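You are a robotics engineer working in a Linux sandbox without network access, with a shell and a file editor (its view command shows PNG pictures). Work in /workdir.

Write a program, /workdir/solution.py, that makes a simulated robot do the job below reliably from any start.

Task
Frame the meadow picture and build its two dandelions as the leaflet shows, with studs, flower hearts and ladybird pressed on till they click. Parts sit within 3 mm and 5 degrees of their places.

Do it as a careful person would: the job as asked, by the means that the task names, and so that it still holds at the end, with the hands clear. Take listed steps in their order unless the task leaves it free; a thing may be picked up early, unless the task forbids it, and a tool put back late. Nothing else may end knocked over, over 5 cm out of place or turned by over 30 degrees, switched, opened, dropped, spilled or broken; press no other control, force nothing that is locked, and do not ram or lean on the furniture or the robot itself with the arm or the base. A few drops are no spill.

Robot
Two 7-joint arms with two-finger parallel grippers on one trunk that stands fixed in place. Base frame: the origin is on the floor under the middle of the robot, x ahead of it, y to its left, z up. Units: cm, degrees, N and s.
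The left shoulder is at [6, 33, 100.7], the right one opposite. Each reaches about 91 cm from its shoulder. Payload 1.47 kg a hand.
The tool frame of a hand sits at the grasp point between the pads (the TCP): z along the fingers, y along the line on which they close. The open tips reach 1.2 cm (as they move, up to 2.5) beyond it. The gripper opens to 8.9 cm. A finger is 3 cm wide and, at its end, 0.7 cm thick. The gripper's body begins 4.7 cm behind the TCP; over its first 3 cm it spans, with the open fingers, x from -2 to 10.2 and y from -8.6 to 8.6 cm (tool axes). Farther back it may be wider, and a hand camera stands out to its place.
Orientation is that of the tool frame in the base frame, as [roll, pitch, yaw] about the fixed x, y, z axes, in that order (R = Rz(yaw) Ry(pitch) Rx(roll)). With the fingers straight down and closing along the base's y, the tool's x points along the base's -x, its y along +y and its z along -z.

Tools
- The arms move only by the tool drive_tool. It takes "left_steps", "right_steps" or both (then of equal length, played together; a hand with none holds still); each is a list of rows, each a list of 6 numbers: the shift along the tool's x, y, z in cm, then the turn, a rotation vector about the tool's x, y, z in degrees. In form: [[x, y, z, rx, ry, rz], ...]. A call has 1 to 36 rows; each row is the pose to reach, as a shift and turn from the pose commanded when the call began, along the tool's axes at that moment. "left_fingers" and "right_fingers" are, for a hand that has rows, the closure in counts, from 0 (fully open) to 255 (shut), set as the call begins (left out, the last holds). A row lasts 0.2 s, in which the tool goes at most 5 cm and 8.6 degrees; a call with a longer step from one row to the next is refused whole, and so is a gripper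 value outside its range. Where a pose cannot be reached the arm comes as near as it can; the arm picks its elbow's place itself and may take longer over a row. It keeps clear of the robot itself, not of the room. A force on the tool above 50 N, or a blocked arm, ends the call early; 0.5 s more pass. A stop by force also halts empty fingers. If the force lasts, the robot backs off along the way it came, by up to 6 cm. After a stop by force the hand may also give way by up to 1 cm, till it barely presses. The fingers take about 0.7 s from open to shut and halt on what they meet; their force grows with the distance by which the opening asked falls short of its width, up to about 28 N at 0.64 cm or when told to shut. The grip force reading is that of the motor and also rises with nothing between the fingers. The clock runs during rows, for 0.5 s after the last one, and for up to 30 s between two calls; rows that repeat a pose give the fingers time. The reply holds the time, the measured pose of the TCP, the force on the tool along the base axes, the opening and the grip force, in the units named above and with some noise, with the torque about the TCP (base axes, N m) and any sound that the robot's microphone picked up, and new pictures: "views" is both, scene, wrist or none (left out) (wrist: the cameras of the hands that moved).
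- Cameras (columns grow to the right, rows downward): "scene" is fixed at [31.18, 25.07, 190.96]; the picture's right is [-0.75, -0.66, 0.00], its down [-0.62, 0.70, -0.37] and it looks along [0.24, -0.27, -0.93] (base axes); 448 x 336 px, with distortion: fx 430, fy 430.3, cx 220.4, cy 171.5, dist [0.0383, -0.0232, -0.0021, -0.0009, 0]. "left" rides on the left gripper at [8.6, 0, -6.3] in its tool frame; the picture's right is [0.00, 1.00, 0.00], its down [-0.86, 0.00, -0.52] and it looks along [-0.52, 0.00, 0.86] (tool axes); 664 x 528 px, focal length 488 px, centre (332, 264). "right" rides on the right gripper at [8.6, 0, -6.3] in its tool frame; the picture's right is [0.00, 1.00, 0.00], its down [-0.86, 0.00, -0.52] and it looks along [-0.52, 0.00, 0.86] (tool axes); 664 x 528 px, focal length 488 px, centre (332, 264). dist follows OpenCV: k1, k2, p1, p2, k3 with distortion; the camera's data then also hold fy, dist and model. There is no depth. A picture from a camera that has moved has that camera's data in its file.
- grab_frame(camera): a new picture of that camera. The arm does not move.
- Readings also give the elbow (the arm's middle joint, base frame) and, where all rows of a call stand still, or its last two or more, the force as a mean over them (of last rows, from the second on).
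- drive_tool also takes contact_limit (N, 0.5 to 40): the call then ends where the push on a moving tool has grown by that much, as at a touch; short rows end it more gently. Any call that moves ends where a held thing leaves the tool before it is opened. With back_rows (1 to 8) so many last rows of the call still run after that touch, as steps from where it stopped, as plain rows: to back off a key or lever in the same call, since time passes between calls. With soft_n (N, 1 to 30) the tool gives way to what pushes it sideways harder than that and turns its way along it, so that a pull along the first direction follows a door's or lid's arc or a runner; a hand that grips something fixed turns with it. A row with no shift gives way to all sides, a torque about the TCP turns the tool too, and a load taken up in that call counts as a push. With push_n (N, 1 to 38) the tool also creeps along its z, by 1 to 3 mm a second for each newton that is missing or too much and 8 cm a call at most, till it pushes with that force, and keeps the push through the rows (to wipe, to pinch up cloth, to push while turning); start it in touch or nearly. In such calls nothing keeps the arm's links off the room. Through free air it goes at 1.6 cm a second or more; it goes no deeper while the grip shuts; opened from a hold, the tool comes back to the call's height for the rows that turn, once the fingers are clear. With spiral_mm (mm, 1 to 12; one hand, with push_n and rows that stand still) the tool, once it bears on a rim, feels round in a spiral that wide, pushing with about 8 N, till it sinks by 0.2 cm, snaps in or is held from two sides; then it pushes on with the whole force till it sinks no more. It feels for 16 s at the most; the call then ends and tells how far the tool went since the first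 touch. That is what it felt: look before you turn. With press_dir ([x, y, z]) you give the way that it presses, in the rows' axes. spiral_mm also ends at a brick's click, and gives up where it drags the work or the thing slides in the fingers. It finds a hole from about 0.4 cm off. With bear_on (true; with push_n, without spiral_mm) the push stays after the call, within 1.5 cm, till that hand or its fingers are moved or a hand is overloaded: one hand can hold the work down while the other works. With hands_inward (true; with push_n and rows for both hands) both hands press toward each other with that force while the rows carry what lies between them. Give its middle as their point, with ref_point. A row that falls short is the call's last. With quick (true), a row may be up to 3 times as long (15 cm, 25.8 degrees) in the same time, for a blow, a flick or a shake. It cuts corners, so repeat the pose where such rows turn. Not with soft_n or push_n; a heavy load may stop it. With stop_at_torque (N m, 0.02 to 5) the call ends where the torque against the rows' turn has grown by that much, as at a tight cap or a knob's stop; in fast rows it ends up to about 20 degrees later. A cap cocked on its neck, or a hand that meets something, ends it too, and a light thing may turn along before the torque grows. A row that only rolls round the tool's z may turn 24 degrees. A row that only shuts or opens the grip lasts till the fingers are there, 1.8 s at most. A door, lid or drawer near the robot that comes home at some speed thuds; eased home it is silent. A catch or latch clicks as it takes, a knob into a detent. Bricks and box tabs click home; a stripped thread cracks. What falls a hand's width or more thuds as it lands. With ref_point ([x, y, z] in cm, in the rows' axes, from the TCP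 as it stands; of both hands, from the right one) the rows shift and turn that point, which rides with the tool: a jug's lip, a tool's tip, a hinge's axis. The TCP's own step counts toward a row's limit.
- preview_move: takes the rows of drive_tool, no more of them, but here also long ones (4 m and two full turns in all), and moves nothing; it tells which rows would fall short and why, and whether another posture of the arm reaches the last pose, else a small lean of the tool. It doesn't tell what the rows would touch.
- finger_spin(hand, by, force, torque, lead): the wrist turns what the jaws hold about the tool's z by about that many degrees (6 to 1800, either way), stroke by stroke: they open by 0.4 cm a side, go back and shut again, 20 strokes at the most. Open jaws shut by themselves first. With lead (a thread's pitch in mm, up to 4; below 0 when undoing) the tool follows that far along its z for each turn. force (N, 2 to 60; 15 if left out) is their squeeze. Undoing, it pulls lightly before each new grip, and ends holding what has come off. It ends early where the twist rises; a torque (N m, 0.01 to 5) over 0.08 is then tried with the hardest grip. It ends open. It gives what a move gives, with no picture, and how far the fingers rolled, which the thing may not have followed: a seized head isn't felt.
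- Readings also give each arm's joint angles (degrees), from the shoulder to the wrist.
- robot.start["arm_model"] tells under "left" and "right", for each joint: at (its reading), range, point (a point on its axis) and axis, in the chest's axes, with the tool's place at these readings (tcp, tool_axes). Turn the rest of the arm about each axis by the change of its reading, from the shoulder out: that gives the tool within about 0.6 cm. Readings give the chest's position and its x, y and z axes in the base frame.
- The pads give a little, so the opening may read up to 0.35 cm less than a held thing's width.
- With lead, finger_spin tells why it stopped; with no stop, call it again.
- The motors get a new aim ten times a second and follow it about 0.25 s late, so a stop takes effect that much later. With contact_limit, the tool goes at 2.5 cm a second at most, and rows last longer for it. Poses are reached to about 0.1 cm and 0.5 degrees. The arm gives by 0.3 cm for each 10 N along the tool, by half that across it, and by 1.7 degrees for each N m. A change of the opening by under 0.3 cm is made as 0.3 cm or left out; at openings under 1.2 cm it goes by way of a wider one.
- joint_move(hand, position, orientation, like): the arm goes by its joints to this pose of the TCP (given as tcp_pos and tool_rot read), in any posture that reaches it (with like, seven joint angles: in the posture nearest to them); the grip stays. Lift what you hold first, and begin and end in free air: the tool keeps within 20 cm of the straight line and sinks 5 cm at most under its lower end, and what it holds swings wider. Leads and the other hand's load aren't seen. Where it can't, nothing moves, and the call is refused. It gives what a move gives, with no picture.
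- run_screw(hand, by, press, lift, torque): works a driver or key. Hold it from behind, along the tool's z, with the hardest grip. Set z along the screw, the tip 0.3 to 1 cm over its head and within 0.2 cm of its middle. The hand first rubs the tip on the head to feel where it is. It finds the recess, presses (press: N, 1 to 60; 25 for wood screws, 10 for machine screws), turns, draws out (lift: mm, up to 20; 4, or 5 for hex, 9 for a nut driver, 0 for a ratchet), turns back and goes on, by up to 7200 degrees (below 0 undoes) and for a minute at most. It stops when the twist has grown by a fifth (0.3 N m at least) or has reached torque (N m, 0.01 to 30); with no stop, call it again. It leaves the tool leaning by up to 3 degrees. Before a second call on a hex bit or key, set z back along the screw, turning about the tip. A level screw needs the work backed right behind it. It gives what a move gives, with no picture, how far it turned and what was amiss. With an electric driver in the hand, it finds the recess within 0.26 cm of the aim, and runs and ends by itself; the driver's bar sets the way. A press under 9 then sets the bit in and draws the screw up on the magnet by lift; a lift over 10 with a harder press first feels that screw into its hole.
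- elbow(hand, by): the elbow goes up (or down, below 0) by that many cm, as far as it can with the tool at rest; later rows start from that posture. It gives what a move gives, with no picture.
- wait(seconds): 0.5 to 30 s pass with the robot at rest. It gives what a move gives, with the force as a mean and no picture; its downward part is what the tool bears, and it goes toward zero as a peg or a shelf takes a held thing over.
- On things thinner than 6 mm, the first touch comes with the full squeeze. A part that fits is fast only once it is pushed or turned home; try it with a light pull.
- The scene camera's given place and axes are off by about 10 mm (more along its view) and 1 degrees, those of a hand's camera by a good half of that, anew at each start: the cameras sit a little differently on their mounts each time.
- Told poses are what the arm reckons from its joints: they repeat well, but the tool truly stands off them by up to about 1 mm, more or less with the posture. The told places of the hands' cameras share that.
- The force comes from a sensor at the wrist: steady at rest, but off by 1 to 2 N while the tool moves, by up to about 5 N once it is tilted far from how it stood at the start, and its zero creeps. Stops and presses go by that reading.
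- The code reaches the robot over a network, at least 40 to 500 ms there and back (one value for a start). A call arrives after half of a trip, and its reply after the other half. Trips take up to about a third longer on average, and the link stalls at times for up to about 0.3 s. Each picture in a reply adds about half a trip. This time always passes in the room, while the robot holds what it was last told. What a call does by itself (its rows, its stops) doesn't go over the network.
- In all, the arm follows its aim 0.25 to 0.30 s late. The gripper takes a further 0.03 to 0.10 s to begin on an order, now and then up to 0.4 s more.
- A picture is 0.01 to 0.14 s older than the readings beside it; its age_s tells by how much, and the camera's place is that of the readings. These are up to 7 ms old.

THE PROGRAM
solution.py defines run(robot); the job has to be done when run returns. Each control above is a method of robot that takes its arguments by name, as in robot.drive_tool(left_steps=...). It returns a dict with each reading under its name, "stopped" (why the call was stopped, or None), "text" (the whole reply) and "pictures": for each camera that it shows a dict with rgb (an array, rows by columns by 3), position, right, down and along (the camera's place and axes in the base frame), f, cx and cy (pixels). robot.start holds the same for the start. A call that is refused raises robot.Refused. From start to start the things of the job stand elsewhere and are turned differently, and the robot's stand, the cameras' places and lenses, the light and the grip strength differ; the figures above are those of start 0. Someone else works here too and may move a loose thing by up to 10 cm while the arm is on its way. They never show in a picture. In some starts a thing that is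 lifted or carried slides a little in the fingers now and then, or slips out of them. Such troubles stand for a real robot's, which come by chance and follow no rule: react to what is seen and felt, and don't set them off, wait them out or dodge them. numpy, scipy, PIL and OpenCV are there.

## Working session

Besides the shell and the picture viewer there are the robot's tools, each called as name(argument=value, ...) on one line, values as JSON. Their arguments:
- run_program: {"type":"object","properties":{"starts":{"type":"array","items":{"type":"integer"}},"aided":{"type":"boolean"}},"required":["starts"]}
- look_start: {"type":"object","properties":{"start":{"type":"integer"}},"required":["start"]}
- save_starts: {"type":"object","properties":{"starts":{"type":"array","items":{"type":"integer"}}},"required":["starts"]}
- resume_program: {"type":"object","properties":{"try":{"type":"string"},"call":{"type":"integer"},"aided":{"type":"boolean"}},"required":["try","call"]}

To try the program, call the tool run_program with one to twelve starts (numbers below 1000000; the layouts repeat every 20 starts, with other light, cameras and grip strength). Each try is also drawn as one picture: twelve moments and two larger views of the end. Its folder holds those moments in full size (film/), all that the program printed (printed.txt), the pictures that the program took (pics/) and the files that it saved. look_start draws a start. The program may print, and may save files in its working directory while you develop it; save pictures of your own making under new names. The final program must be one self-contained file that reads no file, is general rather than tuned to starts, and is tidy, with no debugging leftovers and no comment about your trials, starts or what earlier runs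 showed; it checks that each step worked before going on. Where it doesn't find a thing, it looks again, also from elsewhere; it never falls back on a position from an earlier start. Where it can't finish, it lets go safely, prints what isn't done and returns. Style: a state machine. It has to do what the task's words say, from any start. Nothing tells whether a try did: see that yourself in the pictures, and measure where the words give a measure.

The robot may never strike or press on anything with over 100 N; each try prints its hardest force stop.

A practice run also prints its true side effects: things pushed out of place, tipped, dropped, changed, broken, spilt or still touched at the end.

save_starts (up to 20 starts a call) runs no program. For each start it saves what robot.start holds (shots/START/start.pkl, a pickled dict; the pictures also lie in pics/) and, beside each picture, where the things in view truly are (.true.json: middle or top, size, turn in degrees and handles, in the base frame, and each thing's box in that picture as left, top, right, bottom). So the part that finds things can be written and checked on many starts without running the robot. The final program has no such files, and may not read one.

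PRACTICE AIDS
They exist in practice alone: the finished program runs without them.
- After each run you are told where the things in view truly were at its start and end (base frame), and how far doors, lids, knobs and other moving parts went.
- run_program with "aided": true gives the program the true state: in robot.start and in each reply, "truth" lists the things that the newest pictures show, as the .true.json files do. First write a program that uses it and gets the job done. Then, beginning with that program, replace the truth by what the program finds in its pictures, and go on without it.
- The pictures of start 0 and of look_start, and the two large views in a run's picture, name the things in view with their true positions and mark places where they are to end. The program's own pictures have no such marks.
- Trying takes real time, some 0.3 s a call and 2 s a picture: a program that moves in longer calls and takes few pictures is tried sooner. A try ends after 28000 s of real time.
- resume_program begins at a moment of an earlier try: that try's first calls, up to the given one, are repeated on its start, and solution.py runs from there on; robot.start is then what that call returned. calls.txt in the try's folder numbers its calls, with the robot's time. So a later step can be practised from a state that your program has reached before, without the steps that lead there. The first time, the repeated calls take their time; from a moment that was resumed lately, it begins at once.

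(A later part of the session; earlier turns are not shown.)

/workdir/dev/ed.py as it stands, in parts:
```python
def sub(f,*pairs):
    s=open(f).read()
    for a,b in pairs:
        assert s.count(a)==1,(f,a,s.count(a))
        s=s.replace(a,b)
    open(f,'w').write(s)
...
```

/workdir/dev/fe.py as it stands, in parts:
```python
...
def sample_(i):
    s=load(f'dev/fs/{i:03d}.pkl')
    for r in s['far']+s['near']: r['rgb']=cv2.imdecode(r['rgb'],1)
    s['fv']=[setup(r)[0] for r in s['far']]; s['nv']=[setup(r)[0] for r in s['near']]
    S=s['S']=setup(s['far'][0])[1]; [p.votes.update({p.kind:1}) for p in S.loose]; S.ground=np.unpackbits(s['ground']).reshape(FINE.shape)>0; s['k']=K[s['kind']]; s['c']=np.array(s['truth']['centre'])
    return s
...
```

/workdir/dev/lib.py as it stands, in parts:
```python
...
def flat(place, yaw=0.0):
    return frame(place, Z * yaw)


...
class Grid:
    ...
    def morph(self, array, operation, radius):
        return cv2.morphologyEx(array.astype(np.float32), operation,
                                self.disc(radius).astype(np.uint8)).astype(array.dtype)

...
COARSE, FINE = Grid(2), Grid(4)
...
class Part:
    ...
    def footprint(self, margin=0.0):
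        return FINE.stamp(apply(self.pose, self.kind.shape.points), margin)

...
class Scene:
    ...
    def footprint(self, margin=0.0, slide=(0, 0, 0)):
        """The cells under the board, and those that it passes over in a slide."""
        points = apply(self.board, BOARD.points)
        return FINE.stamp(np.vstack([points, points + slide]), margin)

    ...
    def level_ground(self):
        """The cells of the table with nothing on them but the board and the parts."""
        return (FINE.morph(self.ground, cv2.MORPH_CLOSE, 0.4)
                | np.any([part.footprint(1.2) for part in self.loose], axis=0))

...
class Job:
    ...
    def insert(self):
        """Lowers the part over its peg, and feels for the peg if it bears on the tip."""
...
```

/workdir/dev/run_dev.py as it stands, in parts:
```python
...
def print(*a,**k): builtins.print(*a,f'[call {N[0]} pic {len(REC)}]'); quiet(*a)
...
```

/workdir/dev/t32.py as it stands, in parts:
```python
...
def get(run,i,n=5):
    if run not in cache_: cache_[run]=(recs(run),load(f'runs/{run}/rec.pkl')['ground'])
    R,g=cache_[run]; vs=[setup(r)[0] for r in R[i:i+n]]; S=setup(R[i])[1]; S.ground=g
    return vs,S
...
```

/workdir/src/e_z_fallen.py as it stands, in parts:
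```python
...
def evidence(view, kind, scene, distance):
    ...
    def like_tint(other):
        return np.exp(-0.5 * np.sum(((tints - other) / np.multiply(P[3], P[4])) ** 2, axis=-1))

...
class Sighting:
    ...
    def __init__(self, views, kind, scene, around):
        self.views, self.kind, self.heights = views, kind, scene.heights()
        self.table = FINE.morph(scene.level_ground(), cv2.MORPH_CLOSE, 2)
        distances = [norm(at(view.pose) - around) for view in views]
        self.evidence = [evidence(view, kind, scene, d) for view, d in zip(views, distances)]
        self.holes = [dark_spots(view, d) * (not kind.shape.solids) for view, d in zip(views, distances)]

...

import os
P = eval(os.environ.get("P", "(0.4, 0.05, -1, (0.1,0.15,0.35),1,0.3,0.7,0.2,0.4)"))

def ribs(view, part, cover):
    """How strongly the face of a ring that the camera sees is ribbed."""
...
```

```bash
cd /workdir && cat src/c_view.py; cat dev/fe.py; cat dev/mk.sh
```

```text
# ---------------------------------------------------------------- pictures

class View:
    """A hand camera's picture, with the poses of camera and tool."""

    def __init__(self, hand, picture):
        self.hand, self.width = hand, hand.width
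        self.rgb = np.asarray(picture["rgb"], np.uint8)
        self.size = np.array(self.rgb.shape[1::-1])
        self.focal, self.centre = picture["f"], np.array([picture["cx"], picture["cy"]])
        self.tool = placed(camera_pose(picture) @ inv(hand.mount), at(hand.pose))
        self.told = self.tool @ hand.mount

    @property
    def pose(self):
        return self.told @ self.hand.camera_error

    def project(self, points):
        seen = apply(inv(self.pose), points)
        return seen[..., :2] / np.maximum(seen[..., 2:], 0.1) * self.focal + self.centre

    def inside(self, pixels, border=4):
        return ((pixels > border) & (pixels < self.size - 1 - border)).all(-1)

    @cached_property
    def smooth(self):
        return cv2.GaussianBlur(self.rgb.astype(np.float32), None, 1.0)

    @cached_property
    def tints(self):
        """The colours against those of the table nearby."""
        logs = np.log(self.smooth + 8)
        base = np.log(self.hand.table_colour + 8)
        for _ in range(2):
            bare = is_bare(tint(logs - base))
            base = np.median(logs[bare], axis=0) if bare.any() else base
        sums = np.dstack([logs * bare[..., None], bare]).astype(np.float32)[::4, ::4]
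        sums = cv2.GaussianBlur(sums, None, 12) + 0.02 * np.r_[base, 1] * (bare.mean() + 0.01)
        sums = cv2.resize(sums, tuple(self.size))
        return tint(logs - sums[..., :3] / sums[..., 3:])

    def share(self, test, points, cover):
        """The mean of a test of the tints at the shown ones of these points; NaN if few are."""
        pixels = self.project(points[self.shows(points, cover)])
        return test(sample(self.tints, pixels[None])).mean() if len(pixels) > 3 else np.nan

    def fingers(self):
        return finger_shape(self.width).cover(self.tool, 0.12 + self.hand.doubt)

    def shows(self, points, cover):
        """Which points are in the picture and behind neither the fingers nor the cover."""
        seen = self.inside(self.project(points))
        for solid, pose, grow in self.fingers() + cover:
            back = inv(pose)
            seen[seen] = ~solid.hides(apply(back, points[seen]), apply(back, at(self.pose)), grow)
        return seen

    def mask(self, cover, margin):
        """The pixels that the cover takes up, and a margin of pixels round them."""
        mask = np.zeros(self.rgb.shape[:2], np.uint8)
        for solid, pose, _ in cover:
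            outline = self.project(apply(pose, solid.points)).clip(-5000, 5000)
            cv2.fillConvexPoly(mask, cv2.convexHull(outline.astype(np.int32)), 1)
        return cv2.dilate(mask, np.ones((3, 3)), iterations=int(margin)) > 0

    def contour(self, shape, pose, cover, count=500):
        """Points on the visible edges of a shape, and the edges' normals in the picture."""
        ends = apply(pose, shape.edges(apply(inv(pose), at(self.pose))))
        ends = ends[(apply(inv(self.pose), ends)[..., 2] > 1).any(1)]
        along = np.diff(self.project(ends), axis=1)[:, 0]
        length = np.clip(norm(along, axis=1), 1e-6, 1200)
        run = np.r_[0, np.cumsum(length)]
        spacing = np.clip(run[-1] / count, 1.5, 6)
        stops = np.arange(spacing / 2, run[-1], spacing)
        edge = np.searchsorted(run, stops) - 1
        share = ((stops - run[edge]) / length[edge])[:, None]
        points = ends[edge, 0] * (1 - share) + ends[edge, 1] * share
        step = ends[edge, 1] - ends[edge, 0]
        along = self.project(points + 1e-3 * step) - self.project(points)
        normals = along[:, ::-1] * (-1, 1) / (norm(along, axis=1)[:, None] + 1e-12)
        seen = self.shows(points, shape.cover(pose) + cover)
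        return points[seen], normals[seen]

    def flow(self, points, twists, origin):
        """How the points' pixels move for one unit of each twist (shift, turn) about origin."""
        spin = np.radians(twists[:, 3:])
        moves = twists[:, None, :3] + np.cross(spin[:, None], points - origin)
        return (self.project(points + 1e-3 * moves) - self.project(points)) * 1e3

    @cached_property
    def edge_fields(self):
        """Structure tensors of the colour gradient against the local brightness, by blur."""
        fields = {}
        for blur in (3, 1.5):
            image = cv2.GaussianBlur(self.rgb.astype(np.float32), None, blur)
            level = cv2.GaussianBlur(image, None, 4) + 14
            dv, du = [g * blur / level for g in np.gradient(image, axis=(0, 1))]
            fields[blur] = np.stack([du * du, du * dv, dv * dv], -1).sum(2)
        return fields

    def nearest_edges(self, pixels, normals, reach):
        """The offset along each normal to the likeliest edge, and whether there is one."""
        if not len(pixels):
            return np.zeros(0), np.zeros(0, bool)
        offsets = np.arange(-reach - 3, reach + 3.01, 0.5)
        line = pixels[:, None] + offsets[:, None] * normals[:, None]
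        aside = (normals[:, ::-1] * (1, -1))[:, None]
        profile = np.mean([sample(self.rgb, line + k * aside) for k in (-1.5, 0, 1.5)], axis=0)
        slope = 2 * gaussian_filter1d(profile, 1.8, axis=1, order=1)
        strength = norm(slope / (profile.mean(1, keepdims=True) + 14), axis=2)
        before, here, after = strength[:, 5:-7], strength[:, 6:-6], strength[:, 7:-5]
        peak = (here >= before) & (here > after) & (here > 0.025)
        best = (peak * np.sqrt(here) * np.exp(-(offsets[6:-6] / reach) ** 2)).argmax(1)
        before, here, after, peak = (a[np.arange(len(best)), best]
                                     for a in (before, here, after, peak))
        between = 0.25 * (before - after) / np.minimum(before - 2 * here + after, -1e-9)
        return np.where(peak, offsets[6:-6][best] + between, 0), peak


def sample(image, pixels):
    return cv2.remap(image.astype(np.float32), pixels.astype(np.float32), None, cv2.INTER_LINEAR,
                     borderMode=cv2.BORDER_REPLICATE)


def tint(logs):
    """Redness, blueness and lightness from the logarithm of a ratio of colours."""
    red, green, blue = np.moveaxis(logs, -1, 0)
    return np.stack([red - green, np.exp(blue - green), green], -1)


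def is_bare(tints):
    """Where the tints are those of the table, lit or in shadow."""
    red, blue, light = np.moveaxis(tints, -1, 0)
    dark = np.clip(-light, 0, 1)
    return ((red > -0.3) & (red < 0.1 + 0.08 * dark) & (light > -1.3)
            & (blue > 0.85 - 0.35 * dark) & (blue < 1.3))


def camera_pose(picture):
    axes = np.c_[picture["right"], picture["down"], picture["along"]]
    return frame(picture["position"], Rotation.from_matrix(axes).as_rotvec(degrees=True))


def freedoms(shifts=(), turns=(), pivot=(0, 0, 0)):
    """Twists, each as long as the doubt along it."""
    return np.array([np.r_[s, 0, 0, 0] for s in shifts]
                    + [np.r_[np.cross(pivot, np.radians(t)), t] for t in turns])


def twisted(pose, twist, origin):
    return frame(origin + twist[:3], twist[3:]) @ frame(-origin) @ pose


def search(view, shape, pose, free, cover):
    """Coarse fit: the pose within the freedoms whose contour lies best on the picture's edges."""
    points, normals = view.contour(shape, pose, cover)
    if len(points) < 8:
        return pose
    every = len(points) // 300 + 1
    blanks = apply(pose, np.reshape(shape.blanks, (-1, 3)))
    points = np.vstack([points[::every], blanks])
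    nu, nv = np.vstack([normals[::every], np.zeros((len(blanks), 2))]).T
    edge = np.hypot(nu, nv) > 0
    weights = np.where(edge, 1 / edge.sum(), -0.7 / max(len(blanks), 1))
    pixels, flow = view.project(points), view.flow(points, free, at(pose))
    chance = np.random.default_rng(0)
    parents = np.zeros((1, len(free)))
    for spread, blur, count in ((1.1, 3, 2500), (0.35, 3, 1200), (0.15, 1.5, 1200), (0.05, 1.5, 600)):
        trials = np.vstack([parents, parents[chance.integers(len(parents), size=count)]
                            + spread * chance.normal(size=(count, len(free)))])
        u, v = np.moveaxis(np.rint(pixels + np.tensordot(trials, flow, 1)).astype(int)
                           .clip(0, view.size - 1), -1, 0)
        uu, uv, vv = np.moveaxis(view.edge_fields[blur][v, u], -1, 0)
        across = np.maximum(uu * nu * nu + 2 * uv * nu * nv + vv * nv * nv, 0)
        along = np.sqrt(np.maximum(uu + vv - across, 0))
        strength = np.where(edge, np.maximum(np.sqrt(across) - along, 0), along)
        score = strength / (strength + 0.08) @ weights - 0.004 * (trials ** 2).sum(1)
        parents = trials[np.argsort(-score)[:12]]
    return twisted(pose, parents[0] @ free, at(pose))


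def edge_rows(view, shape, pose, cover, reach):
    """The contour's points, normals, offsets to the picture's edges and robust weights."""
    points, normals = view.contour(shape, pose, cover)
    offsets, found = view.nearest_edges(view.project(points), normals, reach)
    return points, normals, offsets, found / (1 + (2.5 * offsets / reach) ** 2) ** 2


def refine(views, shape, pose, free, cover, reaches=(5, 3, 2, 2), expected=None):
    """Fine fit. Gives the pose and the share of its contour that lies on edges."""
    expected = pose if expected is None else expected
    origin = at(expected)
    change = pose @ inv(expected)
    amounts = np.r_[apply(change, origin) - origin, turn_of(change)] @ np.linalg.pinv(free)
    for reach in reaches:
        rows = []
        for view in views:
            points, normals, offsets, weights = edge_rows(view, shape, pose, cover, reach)
            rows.append((np.sum(view.flow(points, free, at(pose)) * normals, axis=2), offsets, weights))
        rates, offsets, weights = (np.hstack(column) for column in zip(*rows))
        if len(offsets) < 8:
            return pose, 0.0
        weights = weights * 32 / np.sqrt(len(offsets)) / reach ** 2
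        amounts += np.linalg.solve(rates * weights @ rates.T + np.eye(len(free)),
                                   rates @ (weights * offsets) - amounts)
        pose = twisted(expected, amounts @ free, origin)
    return pose, float(np.mean((weights > 0) & (np.abs(offsets) < 1.3)))


def fit(view, shape, pose, free, cover, reaches=(5, 3, 2, 2)):
    return refine([view], shape, search(view, shape, pose, free, cover), free, cover, reaches, pose)


def fit_camera(hand, views, board, table_known):
    """Fits the hand camera's mounting and the board's pose to all views at once."""
    ways = freedoms([X, Y, Z * (0.001 if table_known else 3)], [Z])
    doubt = np.array([0.6, 0.6, 1.3, 0.7, 0.7, 0.7])
    loose = freedoms([X * 0.9, Y * 0.9, Z * 0.9], [Z * 0.7])
    matches = [refine([v], BOARD, search(v, BOARD, board, loose, []), freedoms(np.eye(3), np.eye(3)),
                      [], (6, 4, 3, 2)) for v in views]
    good = [(v, inv(v.pose) @ pose) for v, (pose, support) in zip(views, matches) if support > 0.55]
    sights = []
    for view, seen in good:
        pose = view.pose @ seen
        points, normals, offsets, weights = edge_rows(view, BOARD, pose, [], 2)
        sights.append((view, apply(inv(pose), points), normals,
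                       np.sum(view.project(points) * normals, axis=1) + offsets, weights))
    for _ in range(6):
        error = np.r_[at(hand.camera_error), turn_of(hand.camera_error)]
        stiffness = np.r_[1 / doubt ** 2, np.ones(4)]
        matrix, vector = np.diag(stiffness), -stiffness * np.r_[error, np.zeros(4)]
        for view, points, normals, lines, weights in sights:
            points = apply(board, points)
            axes = view.pose[:3, :3].T
            flow = np.vstack([-view.flow(points, freedoms(axes, axes), at(view.pose)),
                              view.flow(points, ways, at(board))])
            rates = np.sum(flow * normals, axis=2)
            matrix += rates * weights @ rates.T
            vector += rates @ (weights * (lines - np.sum(view.project(points) * normals, axis=1)))
        step = np.linalg.solve(matrix, vector)
        hand.camera_error = hand.camera_error @ frame(step[:3], step[3:6])
        board = twisted(board, step[6:] @ ways, at(board))
    misses = [np.average(np.abs(lines - np.sum(view.project(apply(board, points)) * normals, 1)),
                         weights=weights) for view, points, normals, lines, weights in sights]
    log("cal", misses, at(board), yaw_of(board), at(hand.camera_error))
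    if len(misses) < len(views) - 1 or max(misses) > 1.2:
        raise Trouble("the pictures of the board don't agree")
    return board


def ladybird_facing(view, pose):
    """The ladybird's pose, turned so that its seam, spots and head lie as in the picture."""
    arc, angle = np.radians(np.arange(5, 80, 6))[:, None], np.radians(np.arange(360))
    x, y = 1.1 * np.cos(arc) * np.cos(angle), 1.1 * np.cos(arc) * np.sin(angle)
    z = np.broadcast_to(1 + 0.7 * np.sin(arc), x.shape)
    spots = np.minimum(np.hypot(abs(x) - 0.36, abs(y) - 0.5), np.hypot(x, abs(y) - 0.97) + (z < 1.1))
    black = (spots < 0.17) | (abs(y) < 0.045)
    points = apply(pose, np.dstack([x, y, z]))
    normals = np.dstack([x, y, (z - 1) * (1.1 / 0.7) ** 2]) @ pose[:3, :3].T
    rays = at(view.pose) - points
    facing = np.sum(normals * rays, axis=2) / norm(normals, axis=2) / norm(rays, axis=2)
    seen = (facing > 0.3) & view.shows(points.reshape(-1, 3), []).reshape(x.shape)
    if seen.sum() < 100:
        return pose
    red = sample(view.rgb[..., 0], view.project(points))
    dark = np.clip(1 - red / (np.median(red[seen]) + 1), 0, 1)
    weights = seen * facing * np.cos(arc) * (dark - 0.35)
    pose = pose @ flat((0, 0, 0), max(range(-90, 90),
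                                      key=lambda k: np.sum(weights * np.roll(black, k, axis=1))))
    eye = apply(inv(pose), at(view.pose))
    if abs(eye[0]) < abs(eye[1]):
        return pose
    near_end = lattice([(1.1 * np.sign(eye[0]),) * 2, (-0.25, 0.25), (0.5, 0.7)], 0.1)
    end, body = (np.median(sample(view.tints[..., 0], view.project(p[None])))
                 for p in (apply(pose, near_end), points[seen]))
    return pose if (end < 0.55 * body) == (eye[0] > 0) else pose @ flat((0, 0, 0), 180)


def held_pose(view, kind, grip):
    """The held part's pose, which may have slid or pivoted between the pads; or None."""
    expected, side = view.tool @ grip, view.tool[:3, 1]
    ray = at(view.tool) - at(view.pose)
    ray, across = ray / norm(ray), np.cross(ray, side) / norm(ray)
    if kind.is_rail:
        length, up = expected[:3, 0], np.cross(expected[:3, 0], side)
        free = freedoms([length * 0.3, side * 0.15, up * 0.15], [side * 3, up * 0.4, length * 0.5],
                        at(view.tool) - at(expected))
    else:
        free = freedoms([across * 0.3, side * 0.06, ray * 0.01], [side / 2])
    pose, support = fit(view, kind.shape, expected, free, [])
    slid = kind.clicks and abs(across @ (at(pose) - at(expected))) > 0.17
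    if slid or support < 0.8:
        free = np.vstack([free, freedoms([ray * 0.1])]) if slid else free
        pose, support = fit(view, kind.shape, pose, free, [])
    log("grip", support, at(inv(view.tool) @ pose) - at(grip), turn_of(inv(view.tool @ grip) @ pose))
    if support < 0.6:
        return None
    if kind.is_rail:
        return refine([view], Shape(marks=kind.shape.marks), pose, freedoms([length * 0.05]), [], (3, 2))[0]
    return ladybird_facing(view, pose) if kind is LADYBIRD else pose


# ---------------------------------------------------------------- maps

class Grid:
    """The table's plane as an array: rows along x, columns along y."""
    CORNER, SPAN = np.array([14.0, -85.0]), (100, 160)

    def __init__(self, per_cm):
        self.per_cm = per_cm
        self.shape = tuple(int(s * per_cm) for s in self.SPAN)
        self.xy = self.place(np.moveaxis(np.indices(self.shape), 0, -1))

    def place(self, cells):
        return self.CORNER + np.asarray(cells) / self.per_cm

    def cells(self, points):
        cells = np.rint((np.asarray(points)[..., :2] - self.CORNER) * self.per_cm).astype(int)
        return cells.clip(0, np.array(self.shape) - 1)

    def read(self, array, points):
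        cells = self.cells(points)
        return array[cells[..., 0], cells[..., 1]]

    def stamp(self, points, margin=0.0):
        """The cells under the points' convex hull, or within the margin of it."""
        mask = np.zeros(self.shape, np.uint8)
        outline = cv2.convexHull(np.ascontiguousarray(self.cells(points)[:, ::-1], np.int32))
        cv2.polylines(mask, [outline], True, 1, max(1, round(2 * margin * self.per_cm)))
        return cv2.fillConvexPoly(mask, outline, 1) > 0

    def disc(self, radius, size=0):
        reach = int(np.ceil(max(radius, size) * self.per_cm))
        return np.hypot(*np.indices((2 * reach + 1,) * 2) - reach) <= radius * self.per_cm + 0.1

    def oblong(self, half, yaw, size):
        reach = int(size * self.per_cm)
        x, y = (np.indices((2 * reach + 1,) * 2) - reach) / self.per_cm
        c, s = np.cos(np.radians(yaw)), np.sin(np.radians(yaw))
        return (np.abs(x * c + y * s) <= half[0]) & (np.abs(y * c - x * s) <= half[1])

    def morph(self, array, operation, radius):
        return cv2.morphologyEx(array.astype(np.float32), operation,
                                self.disc(radius).astype(np.uint8)).astype(array.dtype)

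    def from_above(self, view, z, cover=()):
        """The pixel of each cell on the level z, and whether the view shows it."""
        pixels = view.project(np.dstack([self.xy, np.full(self.shape, z)]))
        hidden = view.mask(view.fingers(), 6 + 50 * view.hand.doubt) | view.mask(cover, 2)
        return pixels, view.inside(pixels, 2) & (sample(hidden, pixels) < 0.5)


COARSE, FINE = Grid(2), Grid(4)


def mean_under(values, seen, kernel, least):
    """The mean of the seen values under a kernel, NaN where too little of it is seen."""
    kernel = kernel.astype(np.float32) / kernel.sum()
    total, share = np.moveaxis(cv2.filter2D(np.dstack([values * seen, seen]).astype(np.float32), -1,
                                            kernel, borderType=cv2.BORDER_CONSTANT), -1, 0)
    return np.where(share > least, total / np.maximum(share, least), np.nan)


def spot_board(view, shape, levels, cover):
    """The board's pose by its warm-coloured border, checked on its edges; or None."""
    best = (0.2, None)
    for z in levels:
        pixels, seen = COARSE.from_above(view, z + PANEL_TOP, cover)
        if seen.sum() < 1000:
            continue
        colours = sample(view.smooth, pixels)
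        warmth = (colours[..., 0] - colours[..., 2]) / np.median(colours[seen][:, 1])
        for yaw in range(-30, 31, 5):
            outer, edge, window, core = (COARSE.oblong((10 + d, 13 + d), yaw, 19)
                                         for d in (1.6, 0, -2.7, -4.3))
            score = np.nan_to_num(mean_under(warmth, seen, edge & ~window, 0.7) - np.maximum(
                mean_under(warmth, seen, outer & ~edge, 0.5),
                mean_under(warmth, seen, window & ~core, 0.7)))
            cell = np.unravel_index(score.argmax(), score.shape)
            if score[cell] > best[0]:
                best = (score[cell], flat(np.r_[COARSE.place(cell), z], yaw))
    if best[1] is None:
        return None
    free = freedoms([X * 0.6, Y * 0.6, (at(best[1]) - at(view.pose)) * 0.05], [Z * 2.5])
    pose = fit(view, shape, best[1], free, cover)[0]
    pose, support = refine([view], shape, pose, np.vstack([free, freedoms(turns=[X, Y])]), cover)
    return flat(at(pose), yaw_of(pose)) if support > 0.6 else None
# fe.py MODE [ids]: evaluates the fallen-part finder
from t32 import *
import lib,multiprocessing as mpr
cv2.setNumThreads(1)
NOTE=[]
lib.log=lambda *a: NOTE.append(a[0]+' '+' '.join(str(np.round(np.array(x,float),2).tolist()) for x in a[1:]))
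def sample_(i):
    s=load(f'dev/fs/{i:03d}.pkl')
    for r in s['far']+s['near']: r['rgb']=cv2.imdecode(r['rgb'],1)
    s['fv']=[setup(r)[0] for r in s['far']]; s['nv']=[setup(r)[0] for r in s['near']]
    S=s['S']=setup(s['far'][0])[1]; [p.votes.update({p.kind:1}) for p in S.loose]; S.ground=np.unpackbits(s['ground']).reshape(FINE.shape)>0; s['k']=K[s['kind']]; s['c']=np.array(s['truth']['centre'])
    return s
def err(s,p):
    if p is None: return 'None'.ljust(26),False
    k=s['k']; d=apply(p.pose,k.middle)-s['c']; t=s['truth']; dy=wrap(bearing(p.pose[:3,0])-t['yaw'],180) if k.is_rail else 0
    return '%4.1f dz %4.1f tilt %3.0f y%3.0f'%(norm(d[:2]),d[2],p.tilt,dy),(norm(d[:2]),abs(d[2]),abs(p.tilt-t['tilt']),abs(dy))
def one(a):
    mode,i=a; s=sample_(i); k,S=s['k'],s['S']; NOTE.clear(); t=time.time(); txt='%2d %-10s %-17s z%.1f t%3d |'%(i,s['id'],k.name,s['c'][2]-74,s['truth']['tilt']); ok=True; ims=[]
    if 'r' in mode:
        for v in s['fv']+s['nv']: S.refresh(v)
    if 'f' in mode:
        p=lib.spot_fallen(s['fv'],k,S,s['place'],.6*(k.length+30)); e,d=err(s,p); good=bool(d) and d[0]<(4 if k.is_rail else 2); ok&=good
        txt+=f" far {'ok ' if good else 'BAD'} {e} |"
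        ims+=[tile(v,k,p.pose if p else flat(s['c']-k.middle,s['truth']['yaw']),f"{i} {k.name} {'' if p else 'none'}") for v in s['fv']]
    if 'n' in mode:
        rng=np.random.default_rng(i); rough=Part(k,flat(s['c']-k.middle+np.r_[rng.normal(size=2)*.7,0],s['truth']['yaw']+rng.normal()*5))
        p=lib.measure_fallen(s['nv'],rough,S); e,d=err(s,p); good=bool(d) and d[0]<(1.5 if k.is_rail else .4) and d[1]<.35 and d[2]<(8 if k.is_rail else 16) and d[3]<3; ok&=good
        txt+=f" near {'ok ' if good else 'BAD'} {e} |"
        ims+=[tile(v,k,p.pose if p else flat(s['c']-k.middle,s['truth']['yaw']),f"{i} {k.name} {'' if p else 'none'}") for v in s['nv']]
    return ok,txt+' %.0fs '%(time.time()-t)+' ; '.join(NOTE),ims
if __name__=='__main__':
    mode=sys.argv[1]; ids=[int(a) for a in sys.argv[2:]] or range(len(glob.glob('dev/fs/*')))
    if 'R' in mode or 'C' in mode or 'O' in mode:
        def cls(i): k=K[load(f'dev/fs/{i:03d}.pkl')['kind']]; return 'R' if k.is_rail else 'C' if k.clicks else 'O'
        ids=[i for i in ids if cls(i) in mode]
    with mpr.Pool(2) as P: res=P.map(one,[(mode,i) for i in ids],1)
    show='a' in mode or len(sys.argv)>2
    for ok,txt,ims in res:
        if not ok or show: print(txt[:230])
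    print(sum(r[0] for r in res),'of',len(res),'bad:',*[i for i,r in zip(ids,res) if not r[0]])
    ims=[im for ok,txt,ims in res if not ok or len(sys.argv)>2 for im in ims][:36]
    if ims: sheet_(ims,5 if 'f' in mode and 'n' in mode else 6)
#!/bin/bash
cd /workdir
cat src/[a-y]_*.py > dev/lib.py
if [ -n "$1" ]; then cat dev/lib.py "$1" > solution.py; fi
python3 -m py_compile solution.py
```

```bash
cd /workdir && export OMP_NUM_THREADS=1 OPENBLAS_NUM_THREADS=1 && cat > dev/t39.py <<'E'
from fe import *
for i in range(77):
    s=sample_(i); S=s['S']; k=s['k']
    out=[]
    for r in (2,3,4):
        T=FINE.morph(S.level_ground(), cv2.MORPH_CLOSE, r)
        p=Part(k,flat(s['c'],s['truth']['yaw']))
        out.append(T[p.footprint()].mean().round(2))
    if out[0]<.99: print(i,s['id'],k.name,s['c'],out)
E
python3 dev/t39.py; python3 dev/fe.py nra 66 67; cat dev/fneg.py
```

```text
66 027_14:5 yellow wide ring [70.2 25.4 76.4] [np.float64(0.3), np.float64(1.0), np.float64(1.0)]
67 027_14:10 white wide ring [43.3 38.6 74.4] [np.float64(0.26), np.float64(1.0), np.float64(1.0)]
66 027_14:5   yellow wide ring  z2.4 t 90 | near ok   0.1 dz -0.1 tilt  91 y  0 | 8s fallen 0.22 [70.3, 25.49, 76.34] 89.15 ; ribs [0.34]
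67 027_14:10  white wide ring   z0.4 t  0 | near ok   0.0 dz  0.1 tilt   0 y  0 | 7s fallen 0.91 [43.26, 38.59, 74.49] 0.78 ; ribs [2.07, 1.7, 1.98]
2 of 2 bad:
from fe import *
def neg(i):
    s=sample_(i); rng=np.random.default_rng(i); out=[]
    for k in rng.permutation([k for k in KINDS if k is not s['k']])[:2]:
        S=s['S']; S.loose.append(Part(s['k'],flat(s['c']-s['k'].middle,s['truth']['yaw'])))
        NOTE.clear(); q=None
        p=lib.spot_fallen(s['nv'],k,S,s['c'],13)
        if p and k.shape.solids: q=lib.measure_fallen(s['nv'],p,S)
        out.append((k.name,i,q is not None,' ; '.join(NOTE[-2:])[:130]))
    return out
with mpr.Pool(2) as P: res=sum(P.map(neg,range(0,77,2),1),[])
for r in sorted(res): print(*r)
```

```bash
cd /workdir && export OMP_NUM_THREADS=1 OPENBLAS_NUM_THREADS=1 && cp -r src src_old6 && cat dev/ed.py && python3 - <<'E'
import sys; sys.path.insert(0,'dev')
from ed import *
f='src/e_z_fallen.py'
sub(f,("** P[5]","** 0.3"),("np.multiply(P[3], P[4])","(0.1, 0.15, 0.35)"),("P[6]","0.7"),("P[8]","0.4"),("P[7]","0.2"),("P[0]","0.4"),("P[1]","0.05"),("> P[2]","> -1"),
('''
import os
P = eval(os.environ.get("P", "(0.4, 0.05, -1, (0.1,0.15,0.35),1,0.3,0.7,0.2,0.4)"))
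''','\n'),("cv2.MORPH_CLOSE, 2)\n        distances","cv2.MORPH_CLOSE, 3)\n        distances"))
E
dev/mk.sh; python3 dev/fe.py fnra > /tmp/fe_all.txt; sed -i 's/\[:230\]/[:420]/' dev/fe.py; tail -1 /tmp/fe_all.txt; python3 - <<'E'
import re
for l in open('/tmp/fe_all.txt'):
    m=re.findall(r'fallen (-?[\d.]+)',l)
    if m: print(l[:46],'BAD' if 'BAD' in l else '   ',m)
E
```

```text
def sub(f,*pairs):
    s=open(f).read()
    for a,b in pairs:
        assert s.count(a)==1,(f,a,s.count(a))
        s=s.replace(a,b)
    open(f,'w').write(s)
def between(f,a,b,new):
    s=open(f).read(); i=s.index(a); j=s.index(b,i+1) if b else len(s)
    open(f,'w').write(s[:i]+new+s[j:])
73 of 77 bad: 6 14 42 52
 0 11:30      long rail         z3.4 t  9 | fa     ['0.25', '0.26']
 1 11:37      short rail        z1.7 t 11 | fa     ['0.35', '0.39']
 2 11:44      stud              z2.4 t  0 | fa     ['0.48', '0.56']
 3 11:51      brown heart       z1.9 t  0 | fa     ['0.49', '0.49']
 4 11:58      grey small ring   z1.6 t  0 | fa     ['0.7', '0.71']
 5 11:69      white wide ring   z3.4 t  0 | fa     ['0.8', '0.74']
 6 11:76      calyx             z4.6 t  5 | fa BAD ['0.42', '0.66']
 7 11:83      stud              z2.4 t  0 | fa     ['0.46', '0.53']
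 8 13:40      short rail        z0.9 t  0 | fa     ['0.49', '0.49']
 9 13:47      calyx             z2.9 t 17 | fa     ['0.71', '0.68']
10 13:54      white wide ring   z2.1 t  0 | fa     ['0.63', '0.6']
11 13:61      stud              z3.3 t  0 | fa     ['0.52', '0.6']
12 13:68      orange small ring z2.1 t  0 | fa     ['0.8', '0.8']
13 13:75      grey small ring   z1.7 t 90 | fa     ['0.28', '0.25']
14 13:82      stud              z2.4 t  0 | fa BAD ['0.57', '0.53']
15 13:96      calyx             z3.4 t  7 | fa     ['0.74', '0.67']
16 14:33      short rail        z3.9 t  0 | fa     ['0.25', '0.25']
17 14:40      short rail        z4.0 t 14 | fa     ['0.2', '0.25']
18 14:48      calyx             z0.4 t  0 | fa     ['0.76', '0.8']
19 14:55      white wide ring   z2.7 t 15 | fa     ['0.61', '0.51']
20 14:62      stud              z0.7 t  0 | fa     ['0.49', '0.54']
21 14:69      grey small ring   z1.0 t158 | fa     ['0.76', '0.69']
22 14:76      stud              z5.7 t 14 | fa     ['0.21', '0.29']
23 14:83      yellow heart      z2.5 t180 | fa     ['0.56', '0.55']
24 14:90      yellow wide ring  z2.1 t  0 | fa     ['0.83', '0.86']
25 15:43      short rail        z3.5 t 93 | fa     ['0.16', '0.2']
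26 15:50      stud              z2.4 t  0 | fa     ['0.53', '0.56']
27 15:57      stud              z0.9 t 90 | fa     ['0.41', '0.37']
28 15:64      stud              z0.7 t180 | fa     ['0.33', '0.3']
29 15:71      calyx             z2.1 t  0 | fa     ['0.77', '0.81']
30 15:78      grey small ring   z0.4 t180 | fa     ['0.76', '0.76']
31 15:85      orange small ring z1.9 t 10 | fa     ['0.8', '0.81']
32 15:92      stud              z2.4 t  0 | fa     ['0.53', '0.59']
33 15:100     white wide ring   z3.1 t 24 | fa     ['0.76', '0.62']
34 18:75      yellow wide ring  z0.4 t180 | fa     ['0.9', '0.89']
35 18:82      white wide ring   z0.4 t  0 | fa     ['0.91', '0.87']
36 18:89      yellow heart      z0.7 t  0 | fa     ['0.92', '0.61']
37 18:96      grey small ring   z3.0 t  0 | fa     ['0.79', '0.55']
38 18:104     orange small ring z3.0 t  0 | fa     ['0.84', '0.83']
39 18:111     brown heart       z3.7 t  0 | fa     ['0.08', '0.08']
40 7:28       long rail         z0.9 t  0 | fa     ['0.47', '0.5']
41 7:35       short rail        z2.4 t 10 | fa     ['0.28', '0.42']
42 7:42       short rail        z1.9 t  8 | fa BAD ['0.5', '0.56']
43 7:49       calyx             z1.3 t  0 | fa     ['0.75', '0.79']
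44 7:56       stud              z3.7 t  0 | fa     ['0.21', '0.25']
45 7:63       grey small ring   z2.8 t 28 | fa     ['0.6', '0.51']
46 7:70       stud              z0.7 t180 | fa     ['0.49', '0.26']
47 7:77       brown heart       z2.5 t180 | fa     ['0.41', '0.36']
48 7:84       yellow heart      z0.7 t  0 | fa     ['0.63', '0.61']
49 8:38       short rail        z4.3 t 90 | fa     ['0.17', '0.15']
50 8:45       orange small ring z2.1 t  0 | fa     ['0.83', '0.83']
51 8:60       white wide ring   z6.0 t  0 | fa     ['0.69', '0.68']
52 8:67       grey small ring   z3.9 t 19 | fa BAD ['0.7', '0.29']
53 8:74       stud              z0.7 t180 | fa     ['0.45', '0.37']
54 8:81       brown heart       z1.9 t  0 | fa     ['0.48', '0.51']
55 8:89       yellow wide ring  z0.4 t  0 | fa     ['0.89', '0.9']
56 8:96       calyx             z1.5 t 23 | fa     ['0.7', '0.71']
57 033_0:46   short rail        z0.9 t  0 | fa     ['0.52', '0.53']
58 033_12:27  long rail         z0.9 t  0 | fa     ['0.49', '0.44']
59 033_16:56  stud              z0.7 t  0 | fa     ['0.57', '0.56']
60 029_15:3   short rail        z1.3 t 90 | fa     ['0.39', '0.32']
61 029_15:10  long rail         z1.3 t 90 | fa     ['0.36', '0.31']
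62 029_15:18  brown heart       z1.0 t 90 | fa     ['0.45', '0.48']
63 029_15:25  stud              z0.7 t180 | fa     ['0.62', '0.45']
64 029_15:32  orange small ring z0.4 t  0 | fa     ['0.83', '0.83']
65 027_14:0   stud              z0.7 t180 | fa     ['0.23', '0.49']
66 027_14:5   yellow wide ring  z2.4 t 90 | fa     ['0.21', '0.22']
67 027_14:10  white wide ring   z0.4 t  0 | fa     ['0.87', '0.91']
68 027_14:15  orange small ring z0.4 t  0 | fa     ['0.75', '0.88']
69 027_14:20  grey small ring   z0.4 t  0 | fa     ['0.87', '0.89']
70 027_14:25  yellow heart      z0.7 t180 | fa     ['0.48', '0.55']
71 034_1:43   short rail        z3.6 t  5 | fa     ['0.25', '0.21']
72 034_3:41   short rail        z0.9 t  0 | fa     ['0.46', '0.49']
73 034_4:44   long rail         z0.9 t180 | fa     ['0.36', '0.37']
74 034_2:146  brown heart       z0.7 t  0 | fa     ['0.57', '0.57']
75 035_9:65   stud              z0.7 t180 | fa     ['0.35', '0.35']
76 035_9:95   stud              z0.9 t 86 | fa     ['0.57', '0.59']
```

```bash
cd /workdir && export OMP_NUM_THREADS=1 OPENBLAS_NUM_THREADS=1 && grep BAD /tmp/fe_all.txt; grep -n "P\[" src/e_z_fallen.py; grep -n "MORPH_CLOSE" src/e_z_fallen.py
```

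```text
 6 11:76      calyx             z4.6 t  5 | far BAD  3.9 dz  0.9 tilt  18 y  0 | near ok   0.1 dz  0.0 tilt   6 y  0 | 12s fallen 0.42 [62.46, -4.96, 79.47] 17.78 ; fallen 0.66 [65.8, -3.21, 78.64] 5.59 ; ribs [4.68, 10.43, 6.5]
14 13:82      stud              z2.4 t  0 | far BAD  6.9 dz  0.9 tilt   6 y  0 | near ok   0.0 dz -0.1 tilt   3 y  0 | 13s fallen 0.57 [62.43, -4.69, 77.32] 5.67 ; fallen 0.53 [57.18, -0.19, 76.42] 0.34 ; way [[5.5, 0.98, 3.0, 0.1
42 7:42       short rail        z1.9 t  8 | far BAD 12.3 dz -0.9 tilt   6 y  5 | near BAD 17.7 dz -0.9 tilt 179 y  6 | 19s fallen 0.5 [46.86, -4.34, 75.04] 6.1 ; fallen 0.56 [46.88, -1.9, 75.04] 4.65 ; way [[10.3, 0.75, 179.0, 0.0
52 8:67       grey small ring   z3.9 t 19 | far BAD  8.4 dz  2.2 tilt  17 y  0 | near BAD  0.3 dz  0.2 tilt  36 y  0 | 10s fallen 0.7 [62.3, 9.83, 80.07] 16.61 ; fallen 0.29 [70.44, 12.18, 78.11] 143.92 ; ribs [6.3, 6.45]
53:        self.table = FINE.morph(scene.level_ground(), cv2.MORPH_CLOSE, 3)
```

```bash
cd /workdir && cat dev/t37.py dev/t33.py dev/mp.py dev/slip2.py; ls runs 2>/dev/null | tail -5; ls; tail -40 $(ls -d tries/035*9* 2>/dev/null | head -1)/printed.txt
```

```text
from mp import *
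job=ck('035_start9',431); sc=job.scene
part=sc.loose[-1]; part.fallen=True; print(part.kind.name,part.tilt,at(part.pose))
pl=job.planner(); p=pl.rescue(part); hand=p.hand
put=pl.put(p,p.spot)[1]; print(p.cost,at(p.spot),hand.wind(put),norm(lean_of(put@FINGERS_DOWN)),hand.spare(put))
sc.loose.remove(part); hand.aim=p.pick; hand.width=1.87; pl=job.planner()
load=apply(p.grip,part.kind.shape.points); goal=pl.raised(put,at(p.grip)[None])
points=np.vstack([hand_points(1.9),load]); first,last=pl.raised(hand.aim,points),pl.raised(goal,points)
end=pl.raised(hand.upright(at(last),hand.wind(last)),points)
for a,b in ((first,end),(end,last)):
    print([(pl.relief().room(hand.body(q,1.87)),round(hand.spare(q),1),round(hand.wind(q))) for q in hand.between(a,b,1.5,8)])
cv2.imwrite('v/s1.png',picture(sc))
from mp import *
job=ck('030_start14'); sc=job.scene
old=sc.loose[-1]
for kind in (STUD,GREY_RING,CALYX):
  for tilt,yaw in ((180,0),(135,0),(90,0),(90,90),(90,180),(90,270),(28,40)):
    pose=flat((44,-13,0),yaw)@frame(turn=X*tilt); pose=shifted(pose,Z*(sc.table-apply(pose,kind.shape.points)[:,2].min()))
    part=sc.loose[-1]=Part(kind,pose,fallen=True); t=time.time(); pl=job.planner(); p=pl.rescue(part)
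    if not p: print(kind.name,tilt,yaw,'none'); continue
    put=pl.put(p,p.spot)[1]; held=put@inv(p.pick)@pose
    print(kind.name,tilt,yaw,p.hand.name,'cost %.1f pick lean %.0f wind %.0f put lean %.0f end tilt %.0f drop %.2f'%(p.cost,norm(lean_of(p.pick@FINGERS_DOWN)),p.hand.wind(p.pick),norm(lean_of(put@FINGERS_DOWN)),norm(lean_of(held)),apply(held,kind.shape.points)[:,2].min()-sc.table),at(p.spot)[:2],'%.1fs'%(time.time()-t))
# mp.py RUN [CALL]: map at a checkpoint
from ld import *
class FR:
    def __init__(s,run):
        s.start=dict(load('shots/0/start.pkl')); s.start.update({k:v for k,v in load(sorted(glob.glob('runs/*_'+run.split('_')[-1]+'/start.pkl'))[0]).items() if k!='pictures'})
def ck(run,call=None):
    run=glob.glob(f'runs/{run}')[0]
    f=f'{run}/ck_{call}.pkl' if call else max(glob.glob(run+'/ck_*.pkl'),key=lambda f:int(f.split('_')[-1][:-4]))
    d=load(f); rb=FR(run); job=Job(rb)
    for h,(e,c,a,m,t) in zip(job.hands,d['hands']): h.camera_error,h.table_colour,h.aim,h.mount,h.table,h.doubt=e,c,a,m,t,0; h.pose=a
    job.hand=job.hands[d['hand']]; sc=job.scene=Scene(d['home']); sc.board=d['board']; sc.ground=np.unpackbits(d['ground']).reshape(FINE.shape)>0
    sc.loose=[Part(K[n],p) for n,p in d['loose']]; sc.mounted=LEAFLET[:d['mounted']]
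    return job
def picture(sc):
    low,tall=sc.terrain(); im=np.zeros(FINE.shape+(3,),np.uint8)
    im[...,0]=np.clip((tall-sc.table)*9,0,255); im[...,1]=sc.ground*120; im[...,2]=(low>sc.table+1)*160
    im[sc.footprint()]=(200,160,100)
    for p in sc.loose: im[p.footprint()]=255
    im=np.ascontiguousarray(im[::-1,::-1])
    for p in sc.loose: c=np.array(FINE.shape)-FINE.cells(at(p.pose)); cv2.putText(im,p.kind.name[:8],(int(c[1]),int(c[0])),0,.35,(255,255,0))
    return im[...,::-1]
if __name__=='__main__':
    ims=[picture(ck(*a.split(':')).scene) for a in sys.argv[1:]]
    while len(ims)%2: ims.append(ims[0]*0)
    cv2.imwrite('v/s1.png',np.vstack([np.hstack(ims[i:i+2]) for i in range(0,len(ims),2)]))

_rng=[None]; _done=set(); _swing=Hand.swing
def swing(hand,goal,stride=25):
    job=JOB[0]
    if job.holding and job.now=='align' and job.steps[0] not in _done:
        if _rng[0] is None: _rng[0]=np.random.default_rng([SEED,int(abs(hand.joints.sum())*10)])
        r=_rng[0]; _done.add(job.steps[0])
        if r.random()<CHANCE(job.steps[0].kind):
            ps=hand.between(hand.aim,goal,1,5)
            if r.random()<ALONG: _swing(hand,ps[int(len(ps)*r.uniform(.2,.99))],stride)
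            p=hand.aim; old=p
            try:
                if not job.plan.part.kind.is_rail:
                    hand.move(twisted(p,np.r_[0,0,.5,flat((0,0,0),hand.outward(at(p))+r.uniform(-50,50))[:3,1]*-r.uniform(*LEAN)],at(p)))
                else: hand.move(twisted(p,np.r_[0,0,2,(p@job.plan.grip)[:3,0]*r.uniform(-1,1)*LEAN[1]*1.6],at(p)))
            except Stopped: pass
            hand.grip(hand.width+2.5); hand.move(old); raise Stopped('test drop of '+job.plan.part.kind.name)
    _swing(hand,goal,stride)
Hand.swing=swing
035_start15
035_start18
035_start7
035_start8
035_start9
__pycache__
dev
pics
runs
shots
solution.py
src
src_old1
src_old2
src_old3
src_old4
src_old5
src_old6
start0
vtail: cannot open '/printed.txt' for reading: No such file or directory
```

```bash
cd /workdir && export OMP_NUM_THREADS=1 OPENBLAS_NUM_THREADS=1 && tail -60 runs/035_start9/log.txt | cut -c1-200 | grep -v "^    \(grip\|board\|pegs\|width\|check\|touch\|insert\)"; python3 dev/t37.py; python3 dev/t33.py
```

```text
FIND_FALLEN | call 379 pic 90 t 807 
    LOST [40.04, -39.0, 74.02]
    fallen 0.74 [39.97, -38.86, 75.06] 117.28
    fallen 0.76 [39.99, -38.88, 75.14] 39.76
    way [[140.0, 0.85, 178.0], [67.0, 0.86, 2.0], [45.0, 0.69, 31.0], [44.0, 0.68, 30.0]]
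    FOUND [39.98, -38.89, 74.76] 178.38 True
PICK stud [ 40.  -38.9] right wind 189 lean 14 cost 7.6 spot [ 40. -43.] | call 393 pic 95 t 835 real 555
RELAY | call 399 pic 95 t 854 
FIND_FALLEN | call 409 pic 95 t 875 
    LOST [40.08, -42.96, 74.02]
    fallen 0.83 [40.15, -42.87, 75.1] 64.0
    fallen 0.86 [40.13, -42.9, 75.09] 67.75
    way [[172.0, 0.96, 86.0], [98.0, 0.83, 51.0], [97.0, 0.83, 53.0], [56.0, 0.63, 137.0]]
    FOUND [40.16, -42.86, 74.91] 85.62 True
PICK stud [ 40.4 -42.2] right wind 75 lean 14 cost 3.9 spot [ 40. -43.] | call 431 pic 100 t 908 real 586
RELAY | call 441 pic 100 t 933 
RELAY: no clear way for the hand
RECOVER | call 441 pic 100 t 933 
SET_ASIDE | call 442 pic 100 t 935 
RELAY | call 442 pic 100 t 935 
RELAY: no clear way for the hand
RECOVER | call 442 pic 100 t 935 
SET_ASIDE | call 443 pic 100 t 936 
RELAY | call 443 pic 100 t 936 
RELAY: no clear way for the hand
RECOVER | call 443 pic 100 t 936 
SET_ASIDE | call 444 pic 100 t 937 
RELAY | call 444 pic 100 t 937 
RELAY: no clear way for the hand
RECOVER | call 444 pic 100 t 937 
SET_ASIDE | call 445 pic 100 t 938 
RELAY | call 445 pic 100 t 938 
RELAY: no clear way for the hand
RECOVER | call 445 pic 100 t 938 
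SET_ASIDE | call 446 pic 100 t 940 
RELAY | call 446 pic 100 t 940 
RELAY: no clear way for the hand
RECOVER | call 446 pic 100 t 940 
SET_ASIDE | call 447 pic 100 t 941 
RELAY | call 447 pic 100 t 941 
RELAY: no clear way for the hand
RECOVER | call 447 pic 100 t 941 
SET_ASIDE | call 448 pic 100 t 942 
RELAY | call 448 pic 100 t 942 
RELAY: no clear way for the hand
RECOVER | call 448 pic 100 t 942 
SET_ASIDE | call 449 pic 100 t 943 
RELAY | call 449 pic 100 t 943 
RELAY: no clear way for the hand
RECOVER | call 449 pic 100 t 943 
SET_ASIDE | call 450 pic 100 t 944 
RELAY | call 450 pic 100 t 944 
RELAY: no clear way for the hand
GIVE_UP | call 450 pic 100 t 944 
SET_ASIDE | call 450 pic 100 t 944 
RELAY | call 450 pic 100 t 944 
Not done: stud (near left corner), stud (far left corner), calyx (left flower), calyx (right flower), yellow wide ring (left flower), white wide ring (right flower), orange small ring (left flower), g
END calls 460 pics 100 t 960.5 real 603 MB 415
stud 85.62346512826406 [ 40.35923199 -42.18593318  74.86109493]
3.9271639019436466 [ 40.         -43.          74.01696705] 89.07963028007289 70.0 2.0539519703055262
[(1, np.float64(10.0), 79), (0, np.float64(9.8), 82), (0, np.float64(9.4), 86), (0, np.float64(8.9), 89)]
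[(1, np.float64(8.8), 89), (2, np.float64(8.5), 89), (3, np.float64(8.0), 89), (3, np.float64(7.2), 89), (3, np.float64(6.2), 89), (3, np.float64(5.0), 89), (3, np.float64(3.6), 89), (3, np.float64(2.1), 89), (3, np.float64(0.4), 89)]
stud 180 0 right cost 7.3 pick lean 22 wind 49 put lean 70 end tilt 88 drop 0.16 [ 44. -13.] 4.1s
stud 135 0 right cost 3.8 pick lean 14 wind 64 put lean 70 end tilt 51 drop 0.00 [ 44. -13.] 1.4s
stud 90 0 right cost 2.0 pick lean 14 wind 65 put lean 70 end tilt 6 drop 0.16 [ 44. -13.] 2.0s
stud 90 90 right cost 1.9 pick lean 14 wind 153 put lean 70 end tilt 6 drop 0.16 [ 44. -13.] 2.0s
stud 90 180 right cost 2.0 pick lean 14 wind 240 put lean 70 end tilt 6 drop 0.16 [ 44. -13.] 2.0s
stud 90 270 right cost 2.1 pick lean 22 wind 331 put lean 58 end tilt 10 drop 0.02 [ 44. -13.] 2.0s
stud 28 40 right cost 0.6 pick lean 14 wind 104 put lean 14 end tilt 0 drop -0.00 [ 44. -13.] 1.9s
grey small ring 180 0 right cost 6.9 pick lean 22 wind 48 put lean 70 end tilt 88 drop -0.00 [ 44. -13.] 3.9s
grey small ring 135 0 right cost 3.0 pick lean 30 wind 49 put lean 70 end tilt 37 drop -0.00 [ 44. -13.] 1.9s
grey small ring 90 0 right cost 1.7 pick lean 30 wind 49 put lean 45 end tilt 21 drop 0.00 [44. -3.] 1.9s
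grey small ring 90 90 right cost 1.7 pick lean 14 wind 153 put lean 58 end tilt 18 drop 0.03 [ 44. -13.] 1.7s
grey small ring 90 180 right cost 1.7 pick lean 14 wind 240 put lean 58 end tilt 18 drop 0.03 [ 44. -13.] 1.4s
grey small ring 90 270 right cost 1.7 pick lean 30 wind 315 put lean 45 end tilt 21 drop 0.00 [44. -3.] 1.3s
grey small ring 28 40 right cost 0.9 pick lean 14 wind 104 put lean 14 end tilt 0 drop 0.00 [ 44. -13.] 1.8s
calyx 180 0 right cost 5.6 pick lean 30 wind 47 put lean 70 end tilt 80 drop 0.00 [42.  1.] 3.2s
calyx 135 0 right cost 3.0 pick lean 30 wind 49 put lean 70 end tilt 37 drop 0.00 [42.  1.] 1.3s
calyx 90 0 right cost 1.5 pick lean 30 wind 49 put lean 58 end tilt 15 drop 0.00 [42.  1.] 1.3s
calyx 90 90 right cost 1.5 pick lean 14 wind 153 put lean 70 end tilt 6 drop 0.20 [42.  1.] 1.3s
calyx 90 180 left cost 1.5 pick lean 30 wind 319 put lean 45 end tilt 15 drop 0.00 [42.  1.] 1.2s
calyx 90 270 right cost 1.4 pick lean 22 wind 331 put lean 58 end tilt 10 drop 0.05 [42.  1.] 1.3s
calyx 28 40 right cost 0.6 pick lean 14 wind 119 put lean 14 end tilt 7 drop 0.05 [42.  1.] 1.7s
```

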